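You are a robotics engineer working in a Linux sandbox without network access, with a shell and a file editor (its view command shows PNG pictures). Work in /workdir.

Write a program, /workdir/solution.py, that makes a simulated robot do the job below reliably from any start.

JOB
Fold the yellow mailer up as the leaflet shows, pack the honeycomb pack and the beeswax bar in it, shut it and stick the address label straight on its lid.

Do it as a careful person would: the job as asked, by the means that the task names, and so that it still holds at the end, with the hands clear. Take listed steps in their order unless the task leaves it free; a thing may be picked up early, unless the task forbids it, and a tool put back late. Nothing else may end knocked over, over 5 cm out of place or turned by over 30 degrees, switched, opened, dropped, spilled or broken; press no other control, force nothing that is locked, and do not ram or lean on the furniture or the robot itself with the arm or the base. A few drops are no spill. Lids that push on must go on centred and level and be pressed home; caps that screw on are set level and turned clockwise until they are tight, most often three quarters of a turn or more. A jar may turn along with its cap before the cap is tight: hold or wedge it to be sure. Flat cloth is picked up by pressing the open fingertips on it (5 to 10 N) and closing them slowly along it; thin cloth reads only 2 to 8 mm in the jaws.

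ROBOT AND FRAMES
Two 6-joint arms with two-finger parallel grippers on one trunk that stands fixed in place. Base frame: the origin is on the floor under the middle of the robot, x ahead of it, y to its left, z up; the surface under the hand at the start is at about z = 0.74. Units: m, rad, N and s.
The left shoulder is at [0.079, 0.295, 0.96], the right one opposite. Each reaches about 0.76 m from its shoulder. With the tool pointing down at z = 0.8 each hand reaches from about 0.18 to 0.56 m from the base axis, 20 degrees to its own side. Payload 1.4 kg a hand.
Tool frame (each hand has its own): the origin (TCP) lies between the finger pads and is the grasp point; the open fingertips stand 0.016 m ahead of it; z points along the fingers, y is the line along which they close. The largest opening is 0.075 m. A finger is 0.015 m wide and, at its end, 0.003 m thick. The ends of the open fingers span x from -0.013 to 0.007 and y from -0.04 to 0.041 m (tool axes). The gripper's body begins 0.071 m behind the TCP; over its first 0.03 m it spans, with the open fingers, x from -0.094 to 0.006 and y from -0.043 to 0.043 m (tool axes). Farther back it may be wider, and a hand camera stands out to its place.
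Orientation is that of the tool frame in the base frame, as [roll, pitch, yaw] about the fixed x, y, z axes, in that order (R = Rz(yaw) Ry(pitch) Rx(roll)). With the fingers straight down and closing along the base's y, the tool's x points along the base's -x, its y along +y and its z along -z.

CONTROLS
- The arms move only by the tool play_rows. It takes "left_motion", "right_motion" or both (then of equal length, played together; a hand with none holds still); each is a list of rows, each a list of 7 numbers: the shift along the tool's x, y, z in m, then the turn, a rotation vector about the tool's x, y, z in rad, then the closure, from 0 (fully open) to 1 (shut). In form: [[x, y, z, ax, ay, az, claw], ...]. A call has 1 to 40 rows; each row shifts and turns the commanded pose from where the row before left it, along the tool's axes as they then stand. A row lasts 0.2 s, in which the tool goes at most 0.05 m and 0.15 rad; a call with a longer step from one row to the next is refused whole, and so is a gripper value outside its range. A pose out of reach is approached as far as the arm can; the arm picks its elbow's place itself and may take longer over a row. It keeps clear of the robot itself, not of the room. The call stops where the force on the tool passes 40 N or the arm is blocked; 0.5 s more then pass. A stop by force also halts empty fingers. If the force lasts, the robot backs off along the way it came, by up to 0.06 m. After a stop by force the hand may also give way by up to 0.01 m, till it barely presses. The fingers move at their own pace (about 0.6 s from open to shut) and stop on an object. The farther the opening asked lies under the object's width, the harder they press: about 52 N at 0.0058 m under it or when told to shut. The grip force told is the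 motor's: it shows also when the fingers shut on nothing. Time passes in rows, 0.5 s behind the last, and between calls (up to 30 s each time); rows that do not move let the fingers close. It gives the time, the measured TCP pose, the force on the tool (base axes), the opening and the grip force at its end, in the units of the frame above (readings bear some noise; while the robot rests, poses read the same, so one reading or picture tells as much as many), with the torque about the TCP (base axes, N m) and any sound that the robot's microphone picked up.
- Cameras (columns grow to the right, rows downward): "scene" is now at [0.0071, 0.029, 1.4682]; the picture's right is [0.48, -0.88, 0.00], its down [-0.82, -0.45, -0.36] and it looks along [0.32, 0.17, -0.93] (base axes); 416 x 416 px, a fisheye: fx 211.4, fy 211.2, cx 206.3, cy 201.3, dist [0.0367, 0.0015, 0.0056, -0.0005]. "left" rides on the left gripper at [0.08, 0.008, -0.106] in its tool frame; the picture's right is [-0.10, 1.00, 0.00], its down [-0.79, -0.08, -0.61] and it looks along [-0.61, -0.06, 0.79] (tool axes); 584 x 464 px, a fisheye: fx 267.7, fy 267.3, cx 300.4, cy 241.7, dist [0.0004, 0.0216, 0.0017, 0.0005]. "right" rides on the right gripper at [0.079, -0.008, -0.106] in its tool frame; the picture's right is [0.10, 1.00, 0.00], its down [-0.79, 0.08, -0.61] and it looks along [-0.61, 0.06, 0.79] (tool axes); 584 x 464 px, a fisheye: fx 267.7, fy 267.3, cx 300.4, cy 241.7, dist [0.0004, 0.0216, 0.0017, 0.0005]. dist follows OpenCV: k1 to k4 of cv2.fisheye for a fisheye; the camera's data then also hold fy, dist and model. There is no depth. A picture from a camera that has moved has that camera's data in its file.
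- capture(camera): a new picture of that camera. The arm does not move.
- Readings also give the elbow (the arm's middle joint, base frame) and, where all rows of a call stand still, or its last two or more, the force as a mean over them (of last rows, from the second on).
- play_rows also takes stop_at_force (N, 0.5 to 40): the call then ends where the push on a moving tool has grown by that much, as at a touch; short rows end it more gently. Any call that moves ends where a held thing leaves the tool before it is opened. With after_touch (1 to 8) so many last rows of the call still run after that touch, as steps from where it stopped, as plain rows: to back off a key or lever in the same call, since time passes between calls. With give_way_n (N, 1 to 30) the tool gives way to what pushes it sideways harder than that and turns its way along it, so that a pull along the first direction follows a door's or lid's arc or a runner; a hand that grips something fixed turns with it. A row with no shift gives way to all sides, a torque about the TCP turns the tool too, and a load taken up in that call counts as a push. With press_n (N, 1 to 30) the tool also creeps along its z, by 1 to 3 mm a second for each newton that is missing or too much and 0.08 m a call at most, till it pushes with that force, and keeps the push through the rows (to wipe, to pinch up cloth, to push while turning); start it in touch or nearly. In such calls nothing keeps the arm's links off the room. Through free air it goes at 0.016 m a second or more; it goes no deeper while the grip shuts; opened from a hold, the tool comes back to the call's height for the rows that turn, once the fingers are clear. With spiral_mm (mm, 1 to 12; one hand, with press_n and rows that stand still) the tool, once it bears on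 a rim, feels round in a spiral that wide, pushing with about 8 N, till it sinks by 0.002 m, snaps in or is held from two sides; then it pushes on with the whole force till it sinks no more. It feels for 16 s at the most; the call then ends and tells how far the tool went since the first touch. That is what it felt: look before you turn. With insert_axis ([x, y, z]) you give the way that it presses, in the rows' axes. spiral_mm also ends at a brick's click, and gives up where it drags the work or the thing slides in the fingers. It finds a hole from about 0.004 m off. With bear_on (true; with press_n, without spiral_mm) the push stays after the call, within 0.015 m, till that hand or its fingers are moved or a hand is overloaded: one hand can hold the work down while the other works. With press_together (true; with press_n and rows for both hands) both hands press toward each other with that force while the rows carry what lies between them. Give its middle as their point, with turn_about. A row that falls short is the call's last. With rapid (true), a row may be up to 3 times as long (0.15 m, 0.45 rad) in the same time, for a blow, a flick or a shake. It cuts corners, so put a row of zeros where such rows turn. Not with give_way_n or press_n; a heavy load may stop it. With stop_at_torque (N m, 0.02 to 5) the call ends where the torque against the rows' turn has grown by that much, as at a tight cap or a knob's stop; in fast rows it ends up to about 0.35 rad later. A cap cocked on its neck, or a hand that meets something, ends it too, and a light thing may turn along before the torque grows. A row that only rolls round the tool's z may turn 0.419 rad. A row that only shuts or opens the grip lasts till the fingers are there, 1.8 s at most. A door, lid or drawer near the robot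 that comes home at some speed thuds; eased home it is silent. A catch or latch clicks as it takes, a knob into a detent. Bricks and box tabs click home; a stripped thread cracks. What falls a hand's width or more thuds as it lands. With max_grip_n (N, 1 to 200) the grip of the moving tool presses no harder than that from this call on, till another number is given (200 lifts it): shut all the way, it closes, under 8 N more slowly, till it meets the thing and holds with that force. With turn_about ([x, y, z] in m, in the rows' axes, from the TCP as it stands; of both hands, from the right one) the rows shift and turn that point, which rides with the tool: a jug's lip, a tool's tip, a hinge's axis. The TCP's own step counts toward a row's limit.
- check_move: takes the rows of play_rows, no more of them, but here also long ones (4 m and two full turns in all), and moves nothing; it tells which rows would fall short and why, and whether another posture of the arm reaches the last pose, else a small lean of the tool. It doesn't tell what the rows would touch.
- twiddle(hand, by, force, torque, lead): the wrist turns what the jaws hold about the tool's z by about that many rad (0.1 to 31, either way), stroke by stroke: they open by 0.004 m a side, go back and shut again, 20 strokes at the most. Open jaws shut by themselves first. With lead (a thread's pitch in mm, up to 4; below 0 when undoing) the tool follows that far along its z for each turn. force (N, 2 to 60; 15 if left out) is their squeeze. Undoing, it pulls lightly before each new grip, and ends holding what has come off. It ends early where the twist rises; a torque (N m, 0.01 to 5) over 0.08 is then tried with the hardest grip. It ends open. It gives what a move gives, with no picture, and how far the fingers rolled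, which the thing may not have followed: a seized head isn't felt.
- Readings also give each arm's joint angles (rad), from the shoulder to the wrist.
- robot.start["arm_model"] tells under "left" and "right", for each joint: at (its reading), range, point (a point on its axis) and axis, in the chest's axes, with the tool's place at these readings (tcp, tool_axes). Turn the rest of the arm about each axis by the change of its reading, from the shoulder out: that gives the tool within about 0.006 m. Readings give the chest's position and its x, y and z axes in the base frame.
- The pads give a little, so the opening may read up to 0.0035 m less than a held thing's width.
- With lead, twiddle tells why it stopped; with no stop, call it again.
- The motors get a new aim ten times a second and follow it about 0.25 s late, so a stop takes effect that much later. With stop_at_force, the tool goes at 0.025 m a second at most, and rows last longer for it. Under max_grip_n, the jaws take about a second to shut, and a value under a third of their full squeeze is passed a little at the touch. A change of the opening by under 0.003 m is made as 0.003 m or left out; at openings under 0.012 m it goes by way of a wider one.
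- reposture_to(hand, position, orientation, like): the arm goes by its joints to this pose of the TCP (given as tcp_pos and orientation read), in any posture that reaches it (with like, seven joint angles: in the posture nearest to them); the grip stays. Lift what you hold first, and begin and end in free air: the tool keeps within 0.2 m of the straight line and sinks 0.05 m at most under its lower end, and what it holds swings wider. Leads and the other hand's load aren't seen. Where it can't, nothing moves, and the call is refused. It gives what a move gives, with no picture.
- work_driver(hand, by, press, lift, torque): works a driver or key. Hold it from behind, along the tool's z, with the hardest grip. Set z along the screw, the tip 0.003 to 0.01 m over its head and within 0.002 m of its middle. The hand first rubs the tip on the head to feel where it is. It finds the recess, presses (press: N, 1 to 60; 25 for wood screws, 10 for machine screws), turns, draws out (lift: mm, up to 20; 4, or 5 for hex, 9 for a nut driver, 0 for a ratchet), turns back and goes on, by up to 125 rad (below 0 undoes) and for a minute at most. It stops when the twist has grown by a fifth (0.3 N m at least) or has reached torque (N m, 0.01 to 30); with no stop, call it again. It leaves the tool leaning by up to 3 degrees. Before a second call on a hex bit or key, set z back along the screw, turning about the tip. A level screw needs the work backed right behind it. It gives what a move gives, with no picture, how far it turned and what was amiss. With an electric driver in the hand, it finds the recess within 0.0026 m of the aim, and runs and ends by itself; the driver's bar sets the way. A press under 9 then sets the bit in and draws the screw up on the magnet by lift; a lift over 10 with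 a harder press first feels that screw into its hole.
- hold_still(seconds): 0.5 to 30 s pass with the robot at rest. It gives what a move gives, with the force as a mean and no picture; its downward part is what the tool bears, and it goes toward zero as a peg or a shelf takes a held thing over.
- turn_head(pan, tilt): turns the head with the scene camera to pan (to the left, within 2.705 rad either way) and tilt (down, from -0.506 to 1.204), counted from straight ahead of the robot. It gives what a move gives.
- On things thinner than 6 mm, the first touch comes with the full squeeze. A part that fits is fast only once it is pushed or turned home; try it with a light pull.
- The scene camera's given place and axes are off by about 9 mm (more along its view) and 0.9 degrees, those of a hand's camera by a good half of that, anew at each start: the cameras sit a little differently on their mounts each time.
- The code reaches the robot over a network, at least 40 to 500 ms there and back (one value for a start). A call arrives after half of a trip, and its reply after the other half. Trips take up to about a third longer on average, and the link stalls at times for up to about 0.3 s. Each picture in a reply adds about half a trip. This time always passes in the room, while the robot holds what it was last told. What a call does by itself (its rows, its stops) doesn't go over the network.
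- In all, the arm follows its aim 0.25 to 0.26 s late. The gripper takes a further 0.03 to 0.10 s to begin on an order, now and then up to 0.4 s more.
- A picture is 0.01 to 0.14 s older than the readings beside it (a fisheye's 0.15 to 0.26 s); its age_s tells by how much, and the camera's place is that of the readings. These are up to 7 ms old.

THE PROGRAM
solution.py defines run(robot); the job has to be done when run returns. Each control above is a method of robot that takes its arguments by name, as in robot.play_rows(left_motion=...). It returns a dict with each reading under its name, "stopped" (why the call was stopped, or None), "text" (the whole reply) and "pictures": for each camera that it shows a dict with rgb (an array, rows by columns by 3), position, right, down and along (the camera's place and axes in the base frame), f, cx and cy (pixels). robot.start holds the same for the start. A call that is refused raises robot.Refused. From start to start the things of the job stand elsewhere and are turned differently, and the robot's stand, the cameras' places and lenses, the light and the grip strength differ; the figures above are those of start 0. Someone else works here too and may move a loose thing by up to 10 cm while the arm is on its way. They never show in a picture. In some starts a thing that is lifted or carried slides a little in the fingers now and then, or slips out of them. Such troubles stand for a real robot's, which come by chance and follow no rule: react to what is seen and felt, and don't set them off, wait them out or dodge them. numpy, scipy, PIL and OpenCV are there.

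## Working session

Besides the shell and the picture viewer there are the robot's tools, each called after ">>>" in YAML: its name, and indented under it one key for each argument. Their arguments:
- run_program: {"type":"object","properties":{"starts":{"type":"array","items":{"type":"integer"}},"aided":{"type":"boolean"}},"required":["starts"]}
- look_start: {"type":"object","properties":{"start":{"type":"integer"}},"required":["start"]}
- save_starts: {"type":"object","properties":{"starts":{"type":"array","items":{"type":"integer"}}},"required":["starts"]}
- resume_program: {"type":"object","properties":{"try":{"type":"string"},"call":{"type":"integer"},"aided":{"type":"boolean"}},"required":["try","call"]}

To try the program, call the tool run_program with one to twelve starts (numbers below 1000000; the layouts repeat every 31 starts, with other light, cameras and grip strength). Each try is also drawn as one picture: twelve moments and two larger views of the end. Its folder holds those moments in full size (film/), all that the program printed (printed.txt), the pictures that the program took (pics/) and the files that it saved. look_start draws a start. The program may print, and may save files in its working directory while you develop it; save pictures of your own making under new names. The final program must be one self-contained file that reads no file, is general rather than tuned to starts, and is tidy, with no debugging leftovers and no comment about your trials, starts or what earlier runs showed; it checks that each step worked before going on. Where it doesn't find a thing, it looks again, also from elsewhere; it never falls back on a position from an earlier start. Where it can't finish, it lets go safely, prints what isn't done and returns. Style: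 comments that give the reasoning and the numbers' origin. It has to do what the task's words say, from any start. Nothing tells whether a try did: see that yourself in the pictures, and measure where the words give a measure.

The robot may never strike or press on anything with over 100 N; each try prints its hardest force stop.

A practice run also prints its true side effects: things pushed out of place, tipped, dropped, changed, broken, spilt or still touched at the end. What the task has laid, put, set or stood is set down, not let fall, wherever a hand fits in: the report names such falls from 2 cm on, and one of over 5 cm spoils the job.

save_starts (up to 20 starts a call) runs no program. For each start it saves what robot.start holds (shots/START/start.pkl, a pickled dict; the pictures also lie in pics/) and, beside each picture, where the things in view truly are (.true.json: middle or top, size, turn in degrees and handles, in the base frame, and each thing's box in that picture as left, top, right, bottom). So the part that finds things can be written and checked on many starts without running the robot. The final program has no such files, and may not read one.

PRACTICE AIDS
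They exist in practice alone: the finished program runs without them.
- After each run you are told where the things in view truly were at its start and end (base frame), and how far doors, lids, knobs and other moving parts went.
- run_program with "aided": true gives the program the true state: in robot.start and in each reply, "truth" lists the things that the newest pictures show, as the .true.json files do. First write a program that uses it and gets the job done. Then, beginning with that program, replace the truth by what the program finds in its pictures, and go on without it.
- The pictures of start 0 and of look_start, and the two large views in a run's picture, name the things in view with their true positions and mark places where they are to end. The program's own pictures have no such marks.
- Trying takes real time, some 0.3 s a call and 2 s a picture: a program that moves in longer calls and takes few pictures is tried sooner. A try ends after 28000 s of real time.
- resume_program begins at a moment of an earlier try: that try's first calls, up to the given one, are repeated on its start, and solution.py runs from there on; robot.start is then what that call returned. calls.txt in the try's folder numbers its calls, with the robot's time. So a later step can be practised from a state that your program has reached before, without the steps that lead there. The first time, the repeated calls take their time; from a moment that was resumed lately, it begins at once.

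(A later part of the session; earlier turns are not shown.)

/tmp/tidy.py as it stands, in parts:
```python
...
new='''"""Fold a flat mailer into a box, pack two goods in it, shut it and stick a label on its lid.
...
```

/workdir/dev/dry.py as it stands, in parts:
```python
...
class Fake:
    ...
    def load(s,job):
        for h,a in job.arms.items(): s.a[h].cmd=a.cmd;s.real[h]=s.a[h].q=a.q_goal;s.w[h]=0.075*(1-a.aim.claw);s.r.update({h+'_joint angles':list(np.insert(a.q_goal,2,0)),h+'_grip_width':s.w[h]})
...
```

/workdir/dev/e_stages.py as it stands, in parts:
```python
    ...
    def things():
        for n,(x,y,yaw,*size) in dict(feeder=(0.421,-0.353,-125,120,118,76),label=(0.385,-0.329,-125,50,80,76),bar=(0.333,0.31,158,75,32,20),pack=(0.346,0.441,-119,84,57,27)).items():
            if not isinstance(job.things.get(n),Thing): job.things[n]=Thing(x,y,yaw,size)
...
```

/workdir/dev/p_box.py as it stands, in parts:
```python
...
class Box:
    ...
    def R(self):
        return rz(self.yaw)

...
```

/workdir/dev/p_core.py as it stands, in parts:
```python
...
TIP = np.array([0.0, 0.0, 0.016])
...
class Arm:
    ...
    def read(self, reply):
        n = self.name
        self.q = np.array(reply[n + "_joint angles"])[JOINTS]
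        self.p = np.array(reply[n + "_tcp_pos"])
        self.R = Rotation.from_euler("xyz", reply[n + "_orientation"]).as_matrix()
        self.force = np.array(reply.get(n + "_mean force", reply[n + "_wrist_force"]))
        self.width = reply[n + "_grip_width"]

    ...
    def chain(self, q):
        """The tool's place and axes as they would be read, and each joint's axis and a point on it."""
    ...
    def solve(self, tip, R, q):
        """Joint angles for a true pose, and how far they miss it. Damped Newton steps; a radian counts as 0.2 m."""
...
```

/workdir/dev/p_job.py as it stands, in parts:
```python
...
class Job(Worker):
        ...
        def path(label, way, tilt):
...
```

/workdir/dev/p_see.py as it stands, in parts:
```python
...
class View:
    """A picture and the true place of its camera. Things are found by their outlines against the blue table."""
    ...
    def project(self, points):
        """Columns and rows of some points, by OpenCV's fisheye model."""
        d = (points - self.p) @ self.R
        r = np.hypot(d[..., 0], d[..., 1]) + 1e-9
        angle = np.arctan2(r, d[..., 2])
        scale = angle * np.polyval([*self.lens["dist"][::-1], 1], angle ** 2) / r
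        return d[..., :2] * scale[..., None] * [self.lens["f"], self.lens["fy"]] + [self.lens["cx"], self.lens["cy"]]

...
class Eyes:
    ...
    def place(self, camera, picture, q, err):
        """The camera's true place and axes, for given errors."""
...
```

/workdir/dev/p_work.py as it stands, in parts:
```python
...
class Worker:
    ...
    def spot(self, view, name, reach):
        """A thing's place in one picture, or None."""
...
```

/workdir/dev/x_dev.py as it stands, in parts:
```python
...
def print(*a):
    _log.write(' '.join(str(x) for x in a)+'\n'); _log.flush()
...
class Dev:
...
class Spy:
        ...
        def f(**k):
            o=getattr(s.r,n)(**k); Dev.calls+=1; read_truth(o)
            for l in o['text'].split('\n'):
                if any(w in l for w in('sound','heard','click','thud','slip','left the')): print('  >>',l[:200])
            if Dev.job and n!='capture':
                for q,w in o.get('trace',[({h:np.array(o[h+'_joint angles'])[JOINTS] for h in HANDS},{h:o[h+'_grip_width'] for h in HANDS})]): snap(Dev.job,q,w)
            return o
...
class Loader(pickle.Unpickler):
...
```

```bash
cd /workdir; grep -h "held" runs/0[67]*/log.txt runs/080*/log.txt 2>/dev/null | tail -60 | cut -c1-110
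```

```text
  held [ 0.  71.5  0.   4.4] found0.69 [407.6  67.3 850.5] ([0.406, 0.0696, 0.85], -49.4, 44)
  held [ 0.  63.3  0.   4.9] found0.65 [436.1  48.3 850.8] ([0.4328, 0.0502, 0.85], -48.4, 45)
  held [ 0.  60.1  0.   4.3] found0.71 [409.9  56.8 857.3] ([0.4101, 0.0563, 0.857], -47.7, 45)
  held [ 0.  64.1  0.   4.6] found0.52 [412.5  55.8 856.1] ([0.4131, 0.0543, 0.855], -49.6, 45)
  held [ 0.  68.   0.   5.2] found0.54 [429.9  58.8 850.1] ([0.4266, 0.062, 0.85], -49.5, 45)
  held [ 0.  60.5  0.   4.7] found0.70 [406.9  55.8 851.1] ([0.4072, 0.0548, 0.85], -47.8, 45)
  held [ 0.  61.6  0.   4.7] found0.63 [433.6  58.4 853. ] ([0.4329, 0.0587, 0.853], -47.5, 45)
  >> stopped in row 3 (left hand): the held thing left the tool; the commanded pose is now the measured one
stopped: stopped in row 3 (left hand): the held thing left the tool; the commanded pose is now the measured on
  >> stopped in row 3 (left hand): the held thing left the tool; the commanded pose is now the measured one
stopped: stopped in row 3 (left hand): the held thing left the tool; the commanded pose is now the measured on
  held [ 0.  66.5  0.   3.4] found0.54 [411.1  58.  851.8] ([0.4142, 0.0554, 0.851], -52.6, 45)
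  >> stopped in row 8 (right hand): the held thing left the tool; the commanded pose is now the measured one
stopped: stopped in row 8 (right hand): the held thing left the tool; the commanded pose is now the measured o
  held [ 0.  64.8  0.   4.1] found0.69 [413.4  59.  850.5] ([0.4141, 0.0566, 0.85], -48.6, 45)
  held [ 0.  57.8  0.   4.7] found0.64 [438.4  49.5 850.5] ([0.4376, 0.05, 0.849], -49.5, 45)
  held [ 0.  65.3  0.   4.4] found0.67 [411.3  57.3 855.2] ([0.4091, 0.0579, 0.855], -49.3, 44)
  held [ 0.  63.8  0.   4.1] found0.75 [410.4  60.5 854.8] ([0.4132, 0.0596, 0.855], -48.4, 45)
  held [ 0.  63.6  0.   4.1] found0.64 [408.2  58.9 856.5] ([0.4057, 0.0607, 0.856], -47.5, 45)
  held [ 0.  65.1  0.   4.4] found0.59 [414.3  60.7 852.1] ([0.4161, 0.059, 0.852], -50.3, 45)
  held [ 0.  64.4  0.   4.5] found0.70 [410.   57.5 849.1] ([0.4114, 0.0549, 0.849], -48.7, 45)
  held [-0.6 66.1  0.   5.2] found0.55 [431.5  59.6 847.8] ([0.4283, 0.0602, 0.848], -47.4, 45)
  held [ 0.  65.6  0.   2.8] found0.66 [410.   59.4 851. ] ([0.4111, 0.0566, 0.85], -51.4, 45)
  held [ 0.  64.8  0.   3.5] found0.63 [434.3  60.9 857.1] ([0.4355, 0.0589, 0.857], -46.5, 45)
  held [ 0.  68.2  0.   4.5] found0.66 [415.   59.2 849.9] ([0.4143, 0.0611, 0.849], -49.6, 45)
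  held [ 0.  70.1  0.   3.5] found0.59 [412.6  64.5 851.3] ([0.4149, 0.0614, 0.853], -49.3, 45)
  held [ 0.  64.4  0.   4.9] found0.62 [415.7  56.2 854.4] ([0.4156, 0.0566, 0.854], -48.9, 45)
  held [ 0.  65.6  0.   4.3] found0.75 [409.9  64.9 852.8] ([0.4095, 0.0633, 0.852], -45.0, 44)
  held [ 0.  65.4  0.   3.6] found0.66 [411.5  61.8 852.2] ([0.4126, 0.0598, 0.852], -50.3, 45)
  held [ 0.  68.4  0.   4.4] found0.66 [416.2  59.2 850.4] ([0.4143, 0.0613, 0.851], -50.8, 44)
  held [ 0.  68.9  0.   4.1] found0.72 [415.8  65.3 850.2] ([0.4181, 0.065, 0.85], -49.9, 45)
  held [ 0.  69.4  0.   4.6] found0.71 [413.9  68.7 850.7] ([0.4139, 0.0695, 0.851], -48.7, 45)
  held [ 0.  62.5  0.   3.6] found0.53 [412.1  58.1 855.2] ([0.4126, 0.0578, 0.856], -48.3, 45)
  >> stopped in row 11 (left hand): the held thing left the tool; the commanded pose is now the measured one
stopped: stopped in row 11 (left hand): the held thing left the tool; the commanded pose is now the measured o
  held [ 0.  64.7  0.   4.3] found0.69 [412.6  60.  852.7] ([0.4142, 0.0585, 0.853], -50.2, 44)
  held [ 0.  62.8  0.   4.6] found0.53 [409.1  62.6 852.6] ([0.4105, 0.0597, 0.853], -48.7, 45)
  held [ 0.  62.6  0.   4.8] found0.63 [408.3  51.6 855.8] ([0.4069, 0.0518, 0.856], -47.1, 45)
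  held [ 0.  65.3  0.   4.2] found0.65 [411.8  59.8 853. ] ([0.4134, 0.0584, 0.854], -49.4, 45)
  held [ 0.  64.8  0.   4.7] found0.65 [410.6  53.3 851.6] ([0.41, 0.0533, 0.852], -50.9, 44)
  held [-0.8 64.7  0.   4.4] found0.59 [427.3  61.4 851.6] ([0.4256, 0.0613, 0.851], -50.3, 45)
  >> stopped in row 1 (right hand): the held thing left the tool; the commanded pose is now the measured one
stopped: stopped in row 1 (right hand): the held thing left the tool; the commanded pose is now the measured o
  held [ 0.  68.6  0.   3.2] found0.74 [439.7  59.2 850.6] ([0.4417, 0.0586, 0.852], -49.6, 45)
  held [ 0.  65.9  0.   4.7] found0.75 [412.8  56.8 850.7] ([0.4128, 0.0573, 0.85], -49.0, 45)
  held [ 0.  59.8  0.   4.4] found0.63 [408.4  56.9 857.4] ([0.4085, 0.0559, 0.857], -49.5, 45)
  held [ 0.  67.7  0.   4.6] found0.67 [414.9  62.7 851.9] ([0.4171, 0.0615, 0.851], -49.9, 45)
  held [ 0.  73.2  0.   4.5] found0.59 [413.6  64.9 847.7] ([0.411, 0.0681, 0.848], -48.3, 45)
  held [ 0.  61.6  0.   4.5] found0.58 [406.9  59.2 856.8] ([0.4072, 0.0589, 0.856], -46.4, 44)
  held [ 0.  66.6  0.   4. ] found0.65 [413.   62.4 851.5] ([0.4152, 0.0596, 0.851], -49.1, 45)
  held [ 0.  60.8  0.   4.7] found0.64 [414.3  54.  854.9] ([0.415, 0.054, 0.854], -48.4, 44)
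  held [ 0.  63.5  0.   3.6] found0.70 [411.3  63.4 855.6] ([0.4135, 0.0596, 0.856], -49.3, 45)
  held [ 0.  66.6  0.   3.8] found0.57 [411.8  60.1 852.3] ([0.4118, 0.0592, 0.852], -47.6, 44)
  held [ 0.  63.2  0.   4. ] found0.66 [409.9  56.5 851.4] ([0.4116, 0.0545, 0.851], -49.1, 45)
  held [ 0.  64.9  0.   3.4] found0.70 [414.8  58.9 854.8] ([0.4159, 0.0587, 0.855], -49.5, 44)
  held [ 0.  65.2  0.   4.5] found0.77 [412.3  61.2 853.6] ([0.4129, 0.0603, 0.853], -46.3, 45)
  held [ 0.  66.4  0.   4.5] found0.58 [416.9  61.6 855. ] ([0.4192, 0.0606, 0.855], -48.1, 45)
  held [ 0.  65.3  0.   4.6] found0.64 [409.2  65.1 848.7] ([0.4092, 0.0656, 0.849], -49.2, 44)
  >> stopped in row 10 (left hand): the held thing left the tool; the commanded pose is now the measured one
stopped: stopped in row 10 (left hand): the held thing left the tool; the commanded pose is now the measured o
```

```bash
cd /workdir; python3 -c "
from PIL import Image
import glob
W=Image.new('RGB',(1400,880))
def last(d):
    r=sorted(glob.glob(d+'/pics/*_right.png'))[-1]
    l=[f for f in sorted(glob.glob(d+'/pics/*_left.png')) if f.split('/')[-1]>r.split('/')[-1]][0]
    return l
for k,d in enumerate(['runs/083_start3139',glob.glob('runs/083_start3140')[0]]):
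    l=last(d); n=int(l.split('/')[-1][:3])
    a=Image.open(l).convert('RGB').crop((190,160,330,300)).resize((440,440),Image.LANCZOS)
    s=Image.open(f'{d}/pics/{n-1:03d}_scene.png').convert('RGB').crop((130,140,290,300)).resize((440,440),Image.LANCZOS)
    W.paste(a,(0,440*k));W.paste(s,(440,440*k))
    W.paste(Image.open(f'{d}/pics/{n-1:03d}_scene.png').convert('RGB'),(900,440*k))
W.save('dev/v.png')
"
```

```text
(no output)
```

View /workdir/dev/v.png

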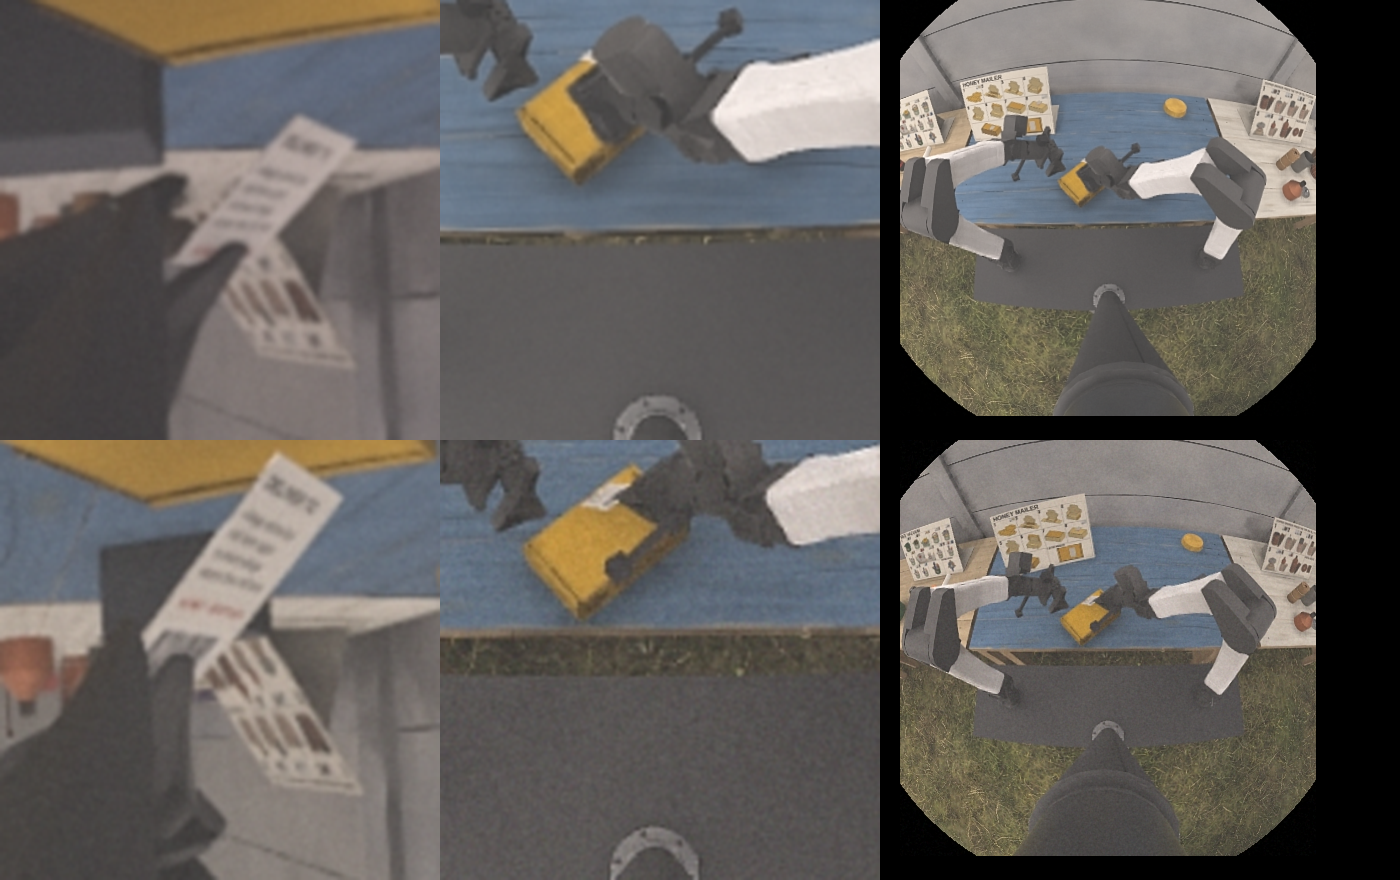

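```bash
cd /workdir; cat > /tmp/o1.py <<'E'
import glob,json,numpy as np,cv2,sys,pickle,zlib,io,os
from PIL import Image,ImageDraw
os.chdir('/tmp')
src=''.join(open('/workdir/dev/old/81/'+f).read() for f in('p_core.py','p_box.py','p_see.py','p_plan.py','p_work.py','p_job.py'))+open('/workdir/dev/x_dev.py').read()
exec(src)
import builtins; print=builtins.print
st=pickle.load(open('/workdir/runs/084_start3139/state_end.pkl','rb'))
L=Loader(io.BytesIO(zlib.decompress(st['data']))); L.robot=None; d=L.load(); job=d['job']
print(d['gauge'],d['things'].get('label'),{n:(t.x,t.y,t.yaw) for n,t in job.things.items()})
def pic(f):
    p=json.load(open(f[:-4]+'.json')); p['rgb']=np.array(Image.open(f).convert('RGB')); return p
def handview(hand,f):
    p=pic(f); arm=job.arms[hand]
    s=json.load(open(sorted(glob.glob(f'/workdir/runs/083_start3139/pics/000_{hand}.json'))[0]))
    start=pickle.load(open('/workdir/shots/3139/start.pkl','rb')) if os.path.exists('/workdir/shots/3139/start.pkl') else None
    p0,R0=arm.chain(arm.q_home)[:2]
    C0=Rotation.from_matrix(np.c_[s['right'],s['down'],s['along']]).as_matrix(); m=R0.T@(np.array(s['position'])-p0); M=R0.T@C0
    C=Rotation.from_matrix(np.c_[p['right'],p['down'],p['along']]).as_matrix(); R=C@M.T; t=np.array(p['position'])-R@m
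    err=arm.err; arm.err=np.zeros(18); q,miss=arm.solve(t+R@TIP,R,arm.q_home); arm.err=err
    v=View(p,*job.eyes.place(hand,p,q,err)); v.source=(hand,p,q); print('miss',miss,np.degrees(q)); return v
v=handview('right','/workdir/runs/083_start3139/pics/567_right.png')
Dev.things=d['things']
for k in(565,):
    p=pic(f'/workdir/runs/083_start3139/pics/{k}_scene.png'); s=View(p,*job.eyes.place('scene',p,None,job.eyes.head)); s.source=('scene',p,None)
    job.things['label']=job.spot(s,'label',0.4)
seen=job.spot(v,'label',0.04)
im=Image.fromarray(v.lens['rgb']).resize((584*2,464*2),Image.LANCZOS);D=ImageDraw.Draw(im)
uv=v.project(np.array([seen.p(x,y,0) for x,y in((-25,-40),(25,-40),(25,40),(-25,40),(-25,-40))]))*2+0.5
D.line([tuple(u) for u in uv],fill='red'); im.crop((300,150,800,550)).save('/workdir/dev/v.png')
E
python3 /tmp/o1.py
```

```text
(np.complex128(0.007159572254368238+0.0019861604033612184j), np.complex128(0.9999836567314011-0.005717190752048822j)) {'name': 'address label', 'centre': [0.332, -0.1939, 0.815], 'size': [0.05, 0.08, 0.0], 'yaw': -73.3, 'tilt': 0, 'foot_top_z': [0.815, 0.816]} {'feeder': (np.float64(0.3674603337328209), np.float64(-0.17635662596536084), np.float64(16.657811504174003)), 'label': (np.float64(0.3304243295410914), np.float64(-0.18851460715271362), np.float64(106.35939088822462)), 'pack': (np.float64(0.5650393536425837), np.float64(0.40470874394747985), np.float64(7.362760297898349)), 'bar': (np.float64(0.4031174861910755), np.float64(0.47037760379242444), np.float64(26.049639635287804))}
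miss 2.1679361426625065e-07 [ 40.1 -17.9 151.1  24.2 101.7 -69.6]
  spot scene label (330,-191,106) score0.89 found1.00 err(-1.6,3.2,-0.4)
  spot right label (331,-195,107) score0.88 found0.93 err(-1.0,-0.8,0.1)
```

```bash
cd /workdir; for s in 3115 3128 3132 3139 655003; do d=$(ls -d runs/08[123]_start$s); echo == $d; cat $d/printed.txt | head -8; grep -n -v -E "play_rows|capture" $d/calls.txt | tr '\n' ';'; echo; done; grep -h "stopped:" runs/0[78]*/log.txt | grep -v "left the tool" | cut -c1-200 | head -30
```

```text
== runs/081_start3115
Trying again: a thing has slipped out of the fingers
The mailer is folded, packed, shut and labelled.
1:1 0.8 s reposture_to;2:2 1.7 s reposture_to;3:3 3.0 s turn_head;139:139 283.1 s hold_still;176:176 372.0 s reposture_to;177:177 372.9 s reposture_to;197:197 429.2 s hold_still;217:217 485.5 s hold_still;240:240 545.8 s hold_still;272:272 626.2 s hold_still;417:417 945.6 s reposture_to;418:418 946.5 s reposture_to;456:456 1034.1 s hold_still;470:470 1077.8 s hold_still;487:487 1124.8 s hold_still;506:506 1168.4 s hold_still;514:514 1186.6 s hold_still;
== runs/082_start3128
The mailer is folded, packed, shut and labelled.
1:1 0.8 s reposture_to;2:2 1.6 s reposture_to;3:3 2.9 s turn_head;126:126 239.2 s hold_still;164:164 328.1 s reposture_to;165:165 329.0 s reposture_to;185:185 386.6 s hold_still;205:205 445.7 s hold_still;230:230 505.2 s hold_still;249:249 559.6 s hold_still;424:424 943.4 s hold_still;438:438 986.3 s hold_still;455:455 1032.0 s hold_still;474:474 1075.5 s hold_still;482:482 1093.5 s hold_still;
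== runs/082_start3132
The mailer is folded, packed, shut and labelled.
1:1 0.8 s reposture_to;2:2 1.6 s reposture_to;3:3 2.9 s turn_head;102:102 194.2 s hold_still;138:138 288.0 s hold_still;158:158 342.8 s hold_still;182:182 401.5 s hold_still;201:201 456.2 s hold_still;250:250 556.9 s reposture_to;251:251 557.7 s reposture_to;378:378 850.5 s hold_still;392:392 894.1 s hold_still;409:409 940.3 s hold_still;428:428 982.9 s hold_still;436:436 1000.6 s hold_still;
== runs/083_start3139
Trying again: the label is not in the hand
Trying again: the right hand does not reach there
Trying again: the right hand does not reach there
Trying again: the right hand does not reach there
Trying again: the right hand does not reach there
Stopped: the label could not be taken. Not done: stick the label on.
1:1 0.9 s reposture_to;2:2 1.7 s reposture_to;3:3 3.2 s turn_head;154:154 329.6 s hold_still;193:193 432.3 s hold_still;213:213 491.9 s hold_still;237:237 553.1 s hold_still;256:256 608.2 s hold_still;314:314 734.6 s reposture_to;315:315 735.5 s reposture_to;438:438 1024.1 s hold_still;452:452 1067.3 s hold_still;469:469 1114.7 s hold_still;489:489 1160.0 s hold_still;497:497 1178.3 s hold_still;
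== runs/083_start655003
The mailer is folded, packed, shut and labelled.
1:1 0.8 s reposture_to;2:2 1.6 s reposture_to;3:3 2.9 s turn_head;102:102 191.1 s hold_still;140:140 282.1 s hold_still;160:160 336.4 s hold_still;182:182 380.9 s reposture_to;183:183 381.7 s reposture_to;219:219 454.1 s hold_still;238:238 505.9 s hold_still;426:426 905.5 s hold_still;440:440 947.2 s hold_still;457:457 992.4 s hold_still;476:476 1034.3 s hold_still;484:484 1052.1 s hold_still;
stopped: stopped in row 3 (right hand): the force on the tool passed its limit at 40 N (the readings are from after the stop); the commanded pose is now the measured one []
stopped: stopped in row 3 (right hand): the force on the tool passed its limit at 40 N (the readings are from after the stop); the commanded pose is now the measured one []
stopped: stopped in row 8 (left hand): the force on the tool passed its limit at 40 N (the readings are from after the stop); the commanded pose is now the measured one []
stopped: None ['right hand out of reach, approached as far as the arm can: row 14 (row 14: the arm would meet the other arm; short by 0.044 m and 0.052 rad)']
stopped: None ['right hand out of reach, approached as far as the arm can: row 1 (row 1: the arm would meet the other arm; short by 0.044 m and 0.052 rad)']
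stopped: None ['right hand out of reach, approached as far as the arm can: row 1 (row 1: the arm would meet the other arm; short by 0.008 m and 0.0 rad)']
stopped: None ['right hand out of reach, approached as far as the arm can: row 1 (row 1: the arm would meet the other arm; short by 0.009 m and 0.0 rad)']
stopped: None ['right hand out of reach, approached as far as the arm can: row 1 (row 1: the arm would meet the other arm; short by 0.008 m and 0.0 rad)']
stopped: stopped in row 2 (left hand): the arm was blocked (arm near the other arm); the commanded pose is now the measured one []
stopped: None ['left hand out of reach, approached as far as the arm can: row 2 (row 2: the arm would meet the other arm; short by 0.021 m and 0.0 rad)']
stopped: None ['right hand out of reach, approached as far as the arm can: row 17 (row 17: the arm would meet the other arm; short by 0.007 m and 0.0 rad)']
stopped: None ['right hand out of reach, approached as far as the arm can: row 1 (row 1: the arm would meet the other arm; short by 0.034 m and 0.035 rad)']
stopped: None ['right hand out of reach, approached as far as the arm can: row 1 (row 1: the arm would meet the other arm; short by 0.034 m and 0.035 rad)']
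stopped: None ['right hand out of reach, approached as far as the arm can: row 1 (row 1: the arm would meet the other arm; short by 0.009 m and 0.0 rad)']
stopped: None ['right hand out of reach, approached as far as the arm can: row 1 (row 1: the arm would meet the other arm; short by 0.006 m and 0.0 rad)']
stopped: None ['right hand out of reach, approached as far as the arm can: row 1 (row 1: the arm would meet the other arm; short by 0.007 m and 0.0 rad)']
stopped: None ['right hand out of reach, approached as far as the arm can: row 1 (row 1: the arm would meet the other arm; short by 0.007 m and 0.0 rad)']
stopped: None ['right hand out of reach, approached as far as the arm can: row 20 (row 20: the arm would meet the other arm; short by 0.027 m and 0.035 rad)']
stopped: None ['right hand out of reach, approached as far as the arm can: row 1 (row 1: the arm would meet the other arm; short by 0.025 m and 0.017 rad)']
stopped: None ['right hand out of reach, approached as far as the arm can: row 1 (row 1: the arm would meet the other arm; short by 0.007 m and 0.0 rad)']
stopped: None ['right hand out of reach, approached as far as the arm can: row 1 (row 1: the arm would meet the other arm; short by 0.005 m and 0.0 rad)']
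stopped: None ['right hand out of reach, approached as far as the arm can: row 1 (row 1: the arm would meet the other arm; short by 0.007 m and 0.0 rad)']
stopped: stopped in row 2 (left hand): the arm was blocked (arm near the other arm); the commanded pose is now the measured one []
stopped: None ['right hand out of reach, approached as far as the arm can: row 10 (row 10: the arm would meet the other arm; short by 0.007 m and 0.0 rad)']
stopped: None ['right hand out of reach, approached as far as the arm can: row 9 (row 9: the arm would meet the other arm; short by 0.003 m and 0.0 rad)']
stopped: stopped in row 3 (left hand): the force on the tool passed its limit at 53 N (the readings are from after the stop); the commanded pose is now the measured one []
stopped: None ['right hand out of reach, approached as far as the arm can: row 10 (row 10: the arm would meet the other arm; short by 0.004 m and 0.0 rad)']
stopped: None ["left hand out of reach, approached as far as the arm can: row 1 (row 1: the arm would meet the robot's body; short by 0.006 m and 0.0 rad)"]
stopped: None ["left hand out of reach, approached as far as the arm can: row 2 (row 2: the arm would meet the robot's body; short by 0.004 m and 0.017 rad)"]
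stopped: None ["left hand out of reach, approached as far as the arm can: row 2 (row 2: the arm would meet the robot's body; short by 0.008 m and 0.035 rad)"]
```

```bash
cd /workdir/dev; sed -n 1,480p p_job.py
```

```text
# ======== The steps

# Card creeps under load: in this many seconds a fold that is held has set as far as it will.
SETTLE = 7.0
# friction of card on the table
SLIDING = 0.5


def sprung(angle):
    """Where a crease comes to rest after a fold to this angle. A right angle thus takes a fold of about 160 degrees."""
    return max(0.6 * (angle - 13), 0)


def chain(side, *angles):
    """The angles of a side's three creases."""
    return {f"{side} {name}": angle for name, angle in zip(("outer", "top", "inner"), angles)}


# a side that is locked, one that has been rolled but has sprung open, and one that lies flat
LOCKED, LOOSE, FLAT = (90, 90, 90), (52, 42, 66), (0, 0, 0)
# How a side is curled up: x and z of the inner fingertip, the hand's lean, its opening and its push. The tip lifts the
# edge and goes up the outer wall. Over the top the jaws open, so that it rides down the inner wall while the outer
# finger keeps the outer wall upright.
CURL = [(205, 19, 35, 0, 2), (194, 34, 35, 0, 2), (178, 47, 35, 0, 2),
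        (150, 66, 38, 0), (120, 77, 40, 15), (98, 78, 40, 35), (79, 73, 32, 58),
        (64, 62, 18, 70), (60, 50, 6, 70), (60, 40, 0, 58), (60, 31, 0, 43), (61, 24, 0, 39), (73, 15, 0, 27)]
# A side that has sprung open is taken from above.
# The outer finger sets the outer wall upright before the inner one comes down.
RECURL = [(75, 83, 45, 75), (62, 70, 43, 57, 3), (60, 52, 22, 47, 1.5), (60, 40, 8, 44)]


class Job(Worker):
    """The steps of the job. Places on the mailer are in its own axes, in mm."""

    def __init__(self, robot):
        super().__init__(robot)
        self.stations, self.route = {}, None
        # the farthest that the lid and the tuck flap have been folded
        self.most = {"lid": 0, "tuck": 0}
        # where the right hand tries for the middle of the right wall's rim, the likeliest place first
        self.rims = [94.5, 98.5, 90.5, 102.5, 86.5]

    def steps(self):
        """The ears are folded while the walls beside them leave room for a hand;
        the order is otherwise the leaflet's."""
        step = lambda action, *args, states=(): partial(self.attempt, partial(action, *args), *states)
        fold = lambda panel, *action: step(*action, states=[{panel: angle} for angle in (90, 45, 20, 0)])
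        failures = [{"back": back, **chain("left", *side)}
                    for back, side in ((46, LOOSE), (46, FLAT), (20, FLAT), (0, FLAT))]
        return [("find the things", self.survey),
                ("slide the blank into reach", self.prepare),
                ("fold the right back ear", fold("right back ear", self.back_ear, "right")),
                ("fold the front wall", fold("front", self.front)),
                ("fold the left front ear", fold("left front ear", self.front_ear, "left")),
                ("fold the left back ear", fold("left back ear", self.back_ear, "left")),
                ("fold the right front ear", fold("right front ear", self.front_ear, "right")),
                ("raise the back wall and lock the left side",
                 partial(self.lock, self.left_wall, {"back": 90, **chain("left", *LOCKED)}, *failures)),
                ("lock the right side",
                 partial(self.lock, self.right_wall, *[chain("right", *side) for side in (LOCKED, LOOSE, FLAT)])),
                ("press the sides home", step(self.seat)),
                ("pack the goods", self.pack),
                ("fold the wings", self.wings),
                ("fold the tuck flap", step(self.tuck)),
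                ("shut the lid", step(self.close)),
                ("turn the box for the label", self.turn_box),
                ("stick the label on", self.label)]

    def attempt(self, action, *states):
        """Do a step, look at the outcome, and try again if need be.
        states: how the card is to stand, and how else it may."""
        for _ in range(6):
            try:
                action()
                trouble = None
            except Upset as upset:
                trouble = upset
            self.look(*states)
            if states[0].items() <= self.box.angles.items() if states else trouble is None:
                return
            print("RETRY", trouble, states and {name: self.box.angles[name] for name in states[0]})  # dev
        raise Unfinished(trouble or "the card springs back")

    def lock(self, action, *states):
        """Only the clicks of its two tabs tell a side that is locked from one that merely stands."""
        clicks = self.rig.clicks
        for _ in range(3):
            self.attempt(action, *states)
            if self.rig.clicks >= clicks + 2:
                return
        print("A side stands, but its tabs were not heard to click.")

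    # ---- making room

    def survey(self):
        """Find everything, and choose the mailer's places for the flat work, the right side's roll and the lid."""
        for hand in HANDS:
            self.rig.anchor(hand)
        self.rig.robot.turn_head(pan=0, tilt=1.2)
        self.calibrate(8)
        view = self.look()
        for name in THINGS:
            self.find(name, view)
        self.table = table = Table(view, [self.box, *self.things.values()])
        fixed, loose = [self.things["feeder"], self.things["label"]], [self.things[name] for name in GOODS]
        # both hands reach all folds with the mailer 0.39 to 0.44 m ahead; the left hand does most at the lid
        flat = table.station(FLAT_WORK, fixed, loose, (0.4, 0), (0.03, 0.08))
        self.stations = {"flat": flat, "roll": table.station(ROLL_WORK, fixed, [], (flat.x, flat.y), (0.03, 0.05)),
                         "lid": table.station(LID_WORK, fixed, [], (0.39, 0.07), (0.02, 0.02))}
        self.route = Route(table, fixed, loose, flat)
        self.planned(view)  # dev

    def prepare(self):
        """The errors of the readings change with the posture, so they are measured once more where the work is done."""
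        self.attempt(partial(self.bring, 0.008, 2.5))
        self.calibrate(6)

    def asides(self, name, used):
        """Places for one of the goods, best first, clear of the others and of some cells (used: the distance from
        them). Most kinds of grip reach it 0.31 to 0.43 m from the left shoulder and at least 0.36 m ahead, with its
        length pointing at that shoulder."""
        thing, shoulder = self.things[name], self.arms["left"].point[0, :2]
        room = np.minimum.reduce([used - 0.07, self.table.clearance(self.besides(name)) - 0.08,
                                  self.table.inside - 0.065, np.zeros_like(used)])
        reach = np.maximum(np.abs(np.linalg.norm(RASTER - shoulder, axis=2) - 0.37) - 0.06, 0)
        way = np.linalg.norm(RASTER - [thing.x, thing.y], axis=2)
        cost = 20 * (reach - 2 * room) + 6 * np.maximum(0.36 - RASTER[..., 0], 0) + way
        for _ in range(16):
            place = RASTER.reshape(-1, 2)[cost.argmin()]
            yield Thing(*place, np.degrees(np.arctan2(*(place - shoulder)[::-1])), thing.size)
            cost[np.linalg.norm(RASTER - place, axis=2) < 0.03] = np.inf

    def clear_way(self):
        """Goods that lie where the blank or the hands have to go are set down farther out."""
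        used = [body for box in self.route.poses(self.box) for body in box.bodies()]
        used += [placed(work, box)
                 for work, box in zip((FLAT_WORK[len(BLANK):], ROLL_WORK, LID_WORK), self.stations.values())]
        used = distance(fill(used))
        for name in sorted(GOODS, key=lambda name: -self.things[name].y):
            clear = lambda thing: look_up(used, thing.points()).min() > 0.012
            if not clear(self.things[name]):
                goal = next(self.asides(name, used))
                self.shift(name, lambda: goal, lambda thing: clear(thing) or near(thing, goal, 0.015, 180))

    def bring(self, metres=0.025, degrees=6):
        """Slide the blank to its station, stroke by stroke, unless it lies that near it."""
        for _ in range(14):
            self.clear_way()
            if near(self.box, self.stations["flat"], metres, degrees):
                return
            poses = self.route.poses(self.box)
            # the rest of the way in equal strokes of up to 60 degrees or 18 cm
            strokes = np.ceil((len(poses) - 1) / 6)
            self.drag(poses[:int(np.ceil((len(poses) - 1) / strokes)) + 1])
            self.look()
            # a close hit leaves the most room, but is not worth more than a few strokes
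            if len(poses) == 2:
                metres, degrees = min(metres * 1.5, 0.025), min(degrees * 1.5, 6)
        raise Unfinished("the blank could not be slid into place")

    def drag(self, poses, force=8.0):
        """Slide the blank through some poses. One hand's fingertips cannot turn it, so both hands press, far apart."""
        tracks = np.array([placed(self.box.spots(), box) for box in poses])
        free = self.table.clearance([self.things["feeder"], self.things["label"]])
        spare = np.minimum(look_up(self.table.inside, tracks).min(0) - 0.02, look_up(free, tracks).min(0) - 0.09)
        cost = {}
        for hand, arm in self.arms.items():
            # an upright hand works from 0.27 to 0.46 m from its shoulder; farther out it has to lean
            reach = np.linalg.norm((tracks - arm.point[0])[..., :2], axis=2)
            short = np.minimum.reduce([spare, reach.min(0) - 0.27, tracks[..., 0].min(0) - 0.28, spare * 0])
            cost[hand] = np.maximum(reach.max(0) - 0.46, 0) ** 2 * 8 - 10 * short
        between = (tracks[:, :, None, 1] - tracks[:, None, :, 1]).min(0)
        score = np.minimum(between, 0.22) - 0.1 * between - cost["left"][:, None] - cost["right"]
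        paths = {}
        for hand, spot in zip(HANDS, np.unravel_index(np.argmax(score), score.shape)):
            room, turns = self.room(hand, beside=[]), [tool(SIGN[hand] * Y, -X, 15, pitch) for pitch in range(0, 51, 3)]
            paths[hand] = [room.best((Aim(p, R, 1, corner(R)) for R in turns),
                                     lambda aim: [aim.but(push=-UP * force), aim.but(UP * 0.02)])
                           for p in tracks[:, spot]]
        for hand in HANDS:
            self.travel(hand, paths[hand][0].but(UP * 0.02))
        if self.moved():
            return
        self.rig.move({hand: [path[0].but(-UP * 0.002), path[0].but(push=-UP * force)]
                       for hand, path in paths.items()}, step=0.01)

        def pull(a, b):
            # The soft arms would trail by a centimetre or two, so friction is fed forward. Not all of it, though:
            # to fall short is mended by going on, while to overshoot would start a swing to and fro.
            way = (b.p - a.p) / max(np.linalg.norm(b.p - a.p), 0.002)
            return b.but(push=(0.7 * SLIDING * way - UP) * force)

        self.rig.move({hand: [pull(a, b) for a, b in zip(path, path[1:])]
                       for hand, path in paths.items()}, step=0.012, rest=1)
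        self.box = goal = poses[-1]
        self.show("dragged", *HANDS)  # dev
        # the card creeps under the fingertips and falls a tenth behind;
        # on the last stroke the hands go on by what is missing
        ends = {hand: path[-1] for hand, path in paths.items()}
        last = near(goal, self.stations["flat"], 0.001, 0.1)
        for limits in ((0.03, 12), (0.018, 7), (0.012, 5)) if last else ():
            # if the miss is large or does not shrink, the fingertips are slipping, and a new stroke does better
            seen = self.glance(self.eyes.view())
            if not seen or near(self.box, goal, 0.004, 1.2) or not near(self.box, goal, *limits):
                break
            farther = {hand: aim.but(p=goal.p(*self.box.local(aim.p))) for hand, aim in ends.items()}
            if any(self.arms[hand].posture(aim) is None for hand, aim in farther.items()):
                break
            self.rig.move({hand: [pull(ends[hand], aim)] for hand, aim in farther.items()}, step=0.008, rest=1)
            self.box, ends = goal, farther
        self.rig.move({hand: [aim.but(push=-UP * force), aim, aim.but(UP * 0.03)] for hand, aim in ends.items()})

    # ---- folds that begin flat on the table

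    def hold(self, hand, spots, work, folds=()):
        """Pin the card to the table at one of some spots, leaning so as to leave room for the other hand's aims (work)
        and for the card on its way (folds). 18 N give the card a hold of 9 N on the table."""
        poses = self.pressing(hand, [self.box.p(*spot, CARD) for spot in spots])
        # a later spot in the list counts as 8 degrees more of lean
        ranked = sorted(((np.degrees(np.arccos(-aim.R[2, 2])) + 8 * k, aim) for aims in poses
                         for k, aim in enumerate(aims)), key=lambda pair: pair[0])
        aim = self.room(hand, folds, work).best([aim for _, aim in ranked],
                                                lambda aim: [aim.but(push=-UP * 24), aim.but(UP * 0.02)])
        print("hold", self.box.local(aim.p), aim.R[:, 2], aim.R[:, 0])  # dev
        self.travel(hand, aim.but(UP * 0.02))
        self.confirm()
        self.press(hand, aim, 18)
        # a leaning fingertip takes the card along by some millimetres as it comes to bear
        self.glance(self.eyes.view())

    def against(self, hand, *path, **options):
        """Push along the table while the hand that holds the card pushes back as hard, so that the card stays put."""
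        other = self.arms[OTHER[hand]].aim
        back = [other.but(push=np.r_[-aim.push[:2], other.push[2]]) for aim in path]
        self.rig.move({hand: path, OTHER[hand]: back}, **options)

    def swing(self, hand, name, hinge, camera, least, marks):
        """Gives aims for the outer finger of the half open hand along an arc about a
        crease that lies on the table. They push toward the crease (push) and round
        it (drive). The hand is pitched just enough to reach the arc's marks."""

        def arc(pitch, angle, radius, push=0.0, lean=10, opening=30, drive=0.0):
            out = self.box.R @ [*PANELS[name][2], 0]
            R = tool(-out, self.box.R @ camera, lean, pitch)
            c, s = np.cos(np.radians(angle)), np.sin(np.radians(angle))
            along, normal = out * c + UP * s, out * s - UP * c
            p = self.box.p(*hinge, CARD / 2) + (along * radius + normal * CARD / 2) / 1000
            return Aim(p, R, claw(opening), fingertip(R, out, opening), -along * push - normal * drive)

        room = self.room(hand, beside=[], but=[name])
        return partial(arc, room.best(range(least, 51, 3), lambda pitch: [arc(pitch, *mark) for mark in marks]))

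    def crack(self, hand, arc, length, top, push):
        """A flat panel leaves no gap for a finger. Its edge is lifted by friction, which sets the crease by about 10
        degrees. Gives the table's height as the finger has felt it."""
        arm, start = self.arms[hand], arc(0, length + 8)
        self.travel(hand, start.but(UP * 0.025))
        for deep in (0.0055, 0.007, 0.0085):
            self.rig.go(hand, start.but(UP * 0.02), start.but(UP * 0.012), step=0.006)
            level = self.touch(hand, start)
            # the finger stays on the table while the push grows, or it would ride over the edge
            self.against(hand, start.but(level - UP * deep),
                         *[arc(0, length - 1, push).but(level - UP * deep * part) for part in (1, 0.85, 0.7, 0.55)])
            self.show("pushed", hand, OTHER[hand])  # dev
            # The edge is only 2.6 mm high and the fingertip creeps up it for as long as it lifts, so the lift is quick.
            # In three rows it holds from a push of 4 N on; in seven it would need twice that.
            self.against(hand, arc(0, length - 1, push).but(level),
                         *[arc(a, length - 1, push).but(level + UP * (0.001 + a / 12000))
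                           for a in np.linspace(0, top, 4)[1:]])
            self.show("cracked", hand)  # dev
            # with no edge to bear on, the push carries the finger on sideways, by 2.5 mm or more for each newton
            level_push = arm.aim.push * [1, 1, 0]
            slipped = (arm.where() - arm.aim.p) @ level_push > 0.0012 * level_push @ level_push
            self.against(hand, arc(top, length + 7).but(level), arc(top / 2, length + 9).but(level))
            if not slipped:
                break
        return level

    def over_fold(self, hand, name, arc, radius, angle, drive=0, force=None):
        """The finger, once under a panel, takes it over the top and lets it come back. If it is to bear down with some
        force at the end, each newton that is missing there stands for 1.2 degrees that are missing."""
        path = [arc(a, radius, 0, np.clip(32 - a / 5, 10, 20), 30, drive) for a in np.linspace(60, angle, 9)]
        self.against(hand, arc(48, radius - 1, 1, 20, 30, drive), *path, step=0.012)
        self.show("folded", hand)  # dev
        if force and self.arms[hand].force[2] < force:
            self.against(hand, arc(angle + min(1.2 * (force - self.arms[hand].force[2]), 9), radius, 0, 10, 30, drive),
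                         rest=1)
            self.show("farther", hand)  # dev
        self.rig.wait(SETTLE)
        self.against(hand, *[arc(a, radius + 2) for a in np.linspace(angle - 10, 70, 5)], step=0.02)
        self.rig.go(hand, self.arms[hand].aim.but(UP * 0.03))
        self.box.angles[name] = 90

    def back_ear(self, side):
        """Crack the ear's crease, get a finger under the ear and fold it over, while the other hand pins the floor."""
        self.bring()
        # the finger works 12 mm short of the ear's end, which leaves room for the errors of the readings
        s, name, length, radius, angle = SIGN[side], side + " back ear", 53.8, 42, 157
        marks = [(0, length + 7, 0, 20), (45, radius, 0, 20), (90, radius), (130, radius), (angle, radius)]
        arc, level = self.swing(side, name, (s * 94.7, 82), -Y, 10, marks), np.zeros(3)
        self.hold(OTHER[side], [(-s * 55, 25), (-s * 70, 30)], [arc(*mark) for mark in marks],
                  [{name: a} for a in np.linspace(0, angle, 16)])
        if self.box.angles[name] == 0:
            # an upright blade meets the edge with its whole end, which grips best
            level = self.crack(side, self.swing(side, name, (s * 94.7, 82), -Y, 0, [(0, length + 9), (42, length)]),
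                               length, 42, 9)
        else:
            self.travel(side, arc(0, length + 12, 0, 20).but(UP * 0.03))
        self.rig.go(side, arc(0, length + 5, 0, 20).but(level + UP * 0.002), step=0.008, rest=1)
        self.against(side, *[arc(a, length - 4 - a / 4, 3.5, 20).but(level + UP * 0.002)
                             for a in range(0, 37, 6)], step=0.01)
        self.show("raised", side)  # dev
        self.over_fold(side, name, arc, radius, angle)

    def crack_side(self, side):
        """The finger takes the inner wall's edge between its two tabs. A push of over 9 N would buckle the innermost
        crease first; that would then take all of the roll, and the tabs would stay short of the floor."""
        s, marks = SIGN[side], [(0, 70), (60, 61)]
        if self.box.angles[side + " top"] == 0:
            arc = self.swing(side, side + " inner", (s * 157, -7), -Y, 0, marks)
            self.hold(OTHER[side], [(-s * 20, 0), (-s * 40, 0)], [arc(*mark) for mark in marks])
            self.crack(side, arc, 61, 60, 8.6)
            self.rig.go(side, self.arms[side].aim.but(UP * 0.02))
            self.box.angles[side + " top"] = 10
            self.show("let", side)  # dev
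            self.look()

    def on_ear(self, side, back, pitch, opening):
        """The hand astride a back ear that is folded in, with the back wall at some angle."""
        name = side + " back ear"
        p = self.box.on(name, (SIGN[side] * 130.7, 93, 0), {"back": back, name: 90})[0]
        return Aim(p, self.box.R @ tool(X, -Y, 0, pitch), claw(opening))

    def least_pitch(self, side):
        """The least pitch with which a hand reaches its back ear."""
        room = self.room(side, beside=[], but=PANELS)
        return room.best(range(0, 31, 3), lambda pitch: [self.on_ear(side, self.box.angles["back"], pitch, 30)])

    def crack_front(self):
        """The front wall's crease is too stiff for a lift by friction. So the left hand pins the wall to the table,
        and the right hand swings all the rest of the blank up by an ear."""
        pitch, angle = self.least_pitch("right"), 42
        hinge, turn = lambda: self.box.p(0, -59, CARD / 2), lambda a: rot(self.box.R @ X * np.radians(a))
        tipped = lambda *angles: [self.on_ear("right", 0, pitch, 0).turned(hinge(), turn(a))
                                  for a in np.linspace(*angles)]
        self.hold("left", [(-15, -81)], tipped(0, angle, 3),
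                  [(placed(FACES["floor"], self.box) - hinge()) @ turn(angle + 5).T + hinge()])
        self.pinch("right", self.on_ear("right", 0, pitch, 30))
        pin = self.arms["left"].aim.but(push=np.zeros(3))
        self.rig.go("right", *tipped(0, angle, 13), step=0.012, rest=12)
        self.show("tipped", "left", "right")  # dev
        # the pin goes before the blank is laid back, or the crease would be bent flat again
        self.rig.go("right", *tipped(angle, 20, 4), step=0.02)
        self.rig.go("left", pin, pin.but(UP * 0.035))
        self.rig.go("right", *tipped(20, 0, 4), step=0.015)
        self.box.angles["front"] = 20
        self.let_go("right")
        self.look()

    def front(self):
        """Crack the front wall's crease, get a finger under the wall and fold it over."""
        self.bring()
        if self.box.angles["front"] == 0:
            self.crack_front()
            self.bring()
        radius, angle = 45.5, 152
        marks = [(0, 64, 0, 25, 50), (0, radius, 0, 25, 50), (45, radius, 0, 20),
                 (90, radius), (130, radius), (angle, radius)]
        arc = self.swing("left", "front", (-62, -59), -X, 18, marks)
        self.hold("right", [(40, 22), (60, 22)], [arc(*mark) for mark in marks],
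                  [{"front": a} for a in np.linspace(0, angle, 16)])
        self.travel("left", arc(*marks[0]).but(UP * 0.029))
        self.rig.go("left", arc(*marks[0]).but(UP * 0.004), step=0.01)
        self.against("left", arc(0, radius + 2, 1, 25, 50).but(UP * 0.004), step=0.008)
        self.against("left", *[arc(a, radius, 3, 25 - a / 8, 50 - a / 2, min(a / 5, 3)).but(UP * 0.003)
                               for a in range(0, 37, 6)], step=0.01)
        self.show("raised", "left")  # dev
        # The crease yields at about 180 N mm, which is 4 N at the finger. Near the end the
        # ears meet the floor, and 16 N take the wall to 142 degrees; it then rests at 85.
        # With less, the ears would stand too high for the sides to be rolled over them.
        self.over_fold("left", "front", arc, radius, angle, 4, 16)

    def front_ear(self, side):
        """The ear stands in the air, so the hand pinches it and turns it with the wrist. The wall is held a little
        short of upright, which keeps the ear's lower edge off the floor."""
        self.bring()
        s, name, last = SIGN[side], side + " front ear", 156

        def aim(angle, opening=0):
            p, R = self.box.on(name, (s * 130.7, -96, 0), {"front": 87, name: angle})
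            x, z = R[:, 0] * -s, R[:, 1]
            return Aim(p, np.c_[x, cross(z, x), z], claw(opening))

        # the wrist's range may not reach back to the ear's angle; the closing jaws then turn the ear the first bit
        now = self.box.angles[name] - 3
        astride = lambda angle: aim(angle, 45).but(p=aim(now).p)
        first = self.room(side, beside=[], but=[name, "front"]).best(np.arange(now, now + 43, 3),
                                                                     lambda angle: [astride(angle)])
        work = [astride(first)] + [aim(angle, 15) for angle in np.linspace(30, last, 13)]
        self.hold(OTHER[side], [(-s * 40, 22), (-s * 60, 22)], work, [{name: 45}, {name: 90}])
        self.pinch(side, astride(first), shut=aim(first))
        for angles in ((first, 90), (90, last)):
            self.rig.go(side, *[aim(angle) for angle in np.linspace(*angles, 7)], step=0.01, turn=0.14)
            self.show("ear", side)  # dev
            self.check_pinch(side)
            self.box.angles[name] = sprung(angles[1])
        self.rig.wait(SETTLE)
        self.rig.go(side, *[aim(angle) for angle in np.linspace(last, 90, 6)], step=0.015, turn=0.14)
        self.box.angles[name] = 90
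        self.let_go(side, 0.03)

    # ---- the side walls

    def raise_back(self):
        """A pinch is rigid and the wrist tilts only so far,
        so the hands take turns at the ears. The right one ends holding."""
        box, rest = self.box, 90 - self.box.angles["back"]
        # each turn takes a hand from its least pitch to 52 degrees at the most
        turns = 1
        if rest >= 52 - self.least_pitch("right"):
            turns = max(2, int(np.ceil(rest / (52 - max(map(self.least_pitch, HANDS))))))
        turn, side = rest / turns, HANDS[turns % 2]
        # the blade's sloping edge must stay off the lid
        first = max(47 - turn, *map(self.least_pitch, HANDS[-turns:]))
        for _ in range(turns):
            back = box.angles["back"]
            self.pinch(side, self.on_ear(side, back, first, 30))
            self.stow(OTHER[side])
            self.rig.go(side, *[self.on_ear(side, back + b, first + b, 0).but(push=-UP * 5)
                                for b in np.linspace(0, turn, 9)], step=0.012)
            box.angles["back"] = back + turn
            self.show("up", side)  # dev
            self.check_pinch(side)
            side = OTHER[side]
        # An ear may slide in the fingers.
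        # A wall that stays short would hold the ears too high for the side to be rolled over them.
        if self.glance(self.eyes.view()) and self.seeming["back"] < 87:
            hinge, aim = self.box.p(0, 59, CARD / 2), self.arms["right"].aim
            # after 11 degrees more, the hand's body would be down at the table
            more = np.radians(np.linspace(0, min(90 - self.seeming["back"], 11), 4))
            self.rig.go("right", *[aim.turned(hinge, rot(self.box.R @ X * b)) for b in more], step=0.008)
            self.show("topped", "right")  # dev

    def roll(self, side):
        """Curl a side's three panels up and over the ears,
        and squeeze them till the tabs click into the floor's slots."""
        s, arm, holder, clicks = SIGN[side], self.arms[side], self.arms[OTHER[side]], self.rig.clicks
        # the other hand, which pinches the far side, presses the box down and twists so as to press this side down too
        self.rig.go(OTHER[side], holder.aim.but(R=rot(self.box.R @ Y * s * 0.06) @ holder.aim.R, push=-UP * 10), rest=1)
        self.show("bear", OTHER[side])  # dev
        self.glance(self.eyes.view())
        held, inward = holder.where(), self.box.R @ (-s * X)

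        def aim(x, z, lean, opening, push=0):
            # the box goes along with the soft hand that holds it; its first 3 mm spring back at once
            drift = (holder.where() - held) * [1, 1, 0]
            drift *= 1.3 * max(1 - 0.003 / (np.linalg.norm(drift) + 1e-9), 0)
            R = self.box.R @ tool(-s * X, -Y, lean, 30)
            return Aim(self.box.p(s * x, -14, z) + drift, R, claw(opening),
                       fingertip(R, inward, opening), inward * push)

        if self.box.angles[side + " outer"]:
            self.travel(side, aim(110, 118, 45, 75))
            parts = [RECURL[:2], RECURL[2:] + CURL[10:]]
        else:
            self.travel(side, aim(232, 34, 35, 0))
            self.rig.go(side, aim(229, 14, 35, 0), step=0.008)
            # the edge stands only 6 to 10 mm high, so the fingertips skim the table;
            # their lowest corner is 1.7 mm under the aim
            level = self.touch(side, aim(229, 1.7, 35, 0))
            self.rig.go(side, aim(228, 3, 35, 0).but(level), aim(212, 3, 35, 0, 2).but(level), step=0.008)
            self.show("under", side)  # dev
            parts = [CURL[:3], CURL[3:7], CURL[7:]]
        for part in parts:
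            self.rig.go(side, *[aim(*at) for at in part], step=0.008)
            self.show(str(part[-1][:2]), side, OTHER[side])  # dev
        for z, grip, force in ((10, 7, 18), (8, 9, 20), (16, 14, 25)):
            # only a pinch low down brings the tabs over the slots; three layers of card then read under 10.5 mm
```

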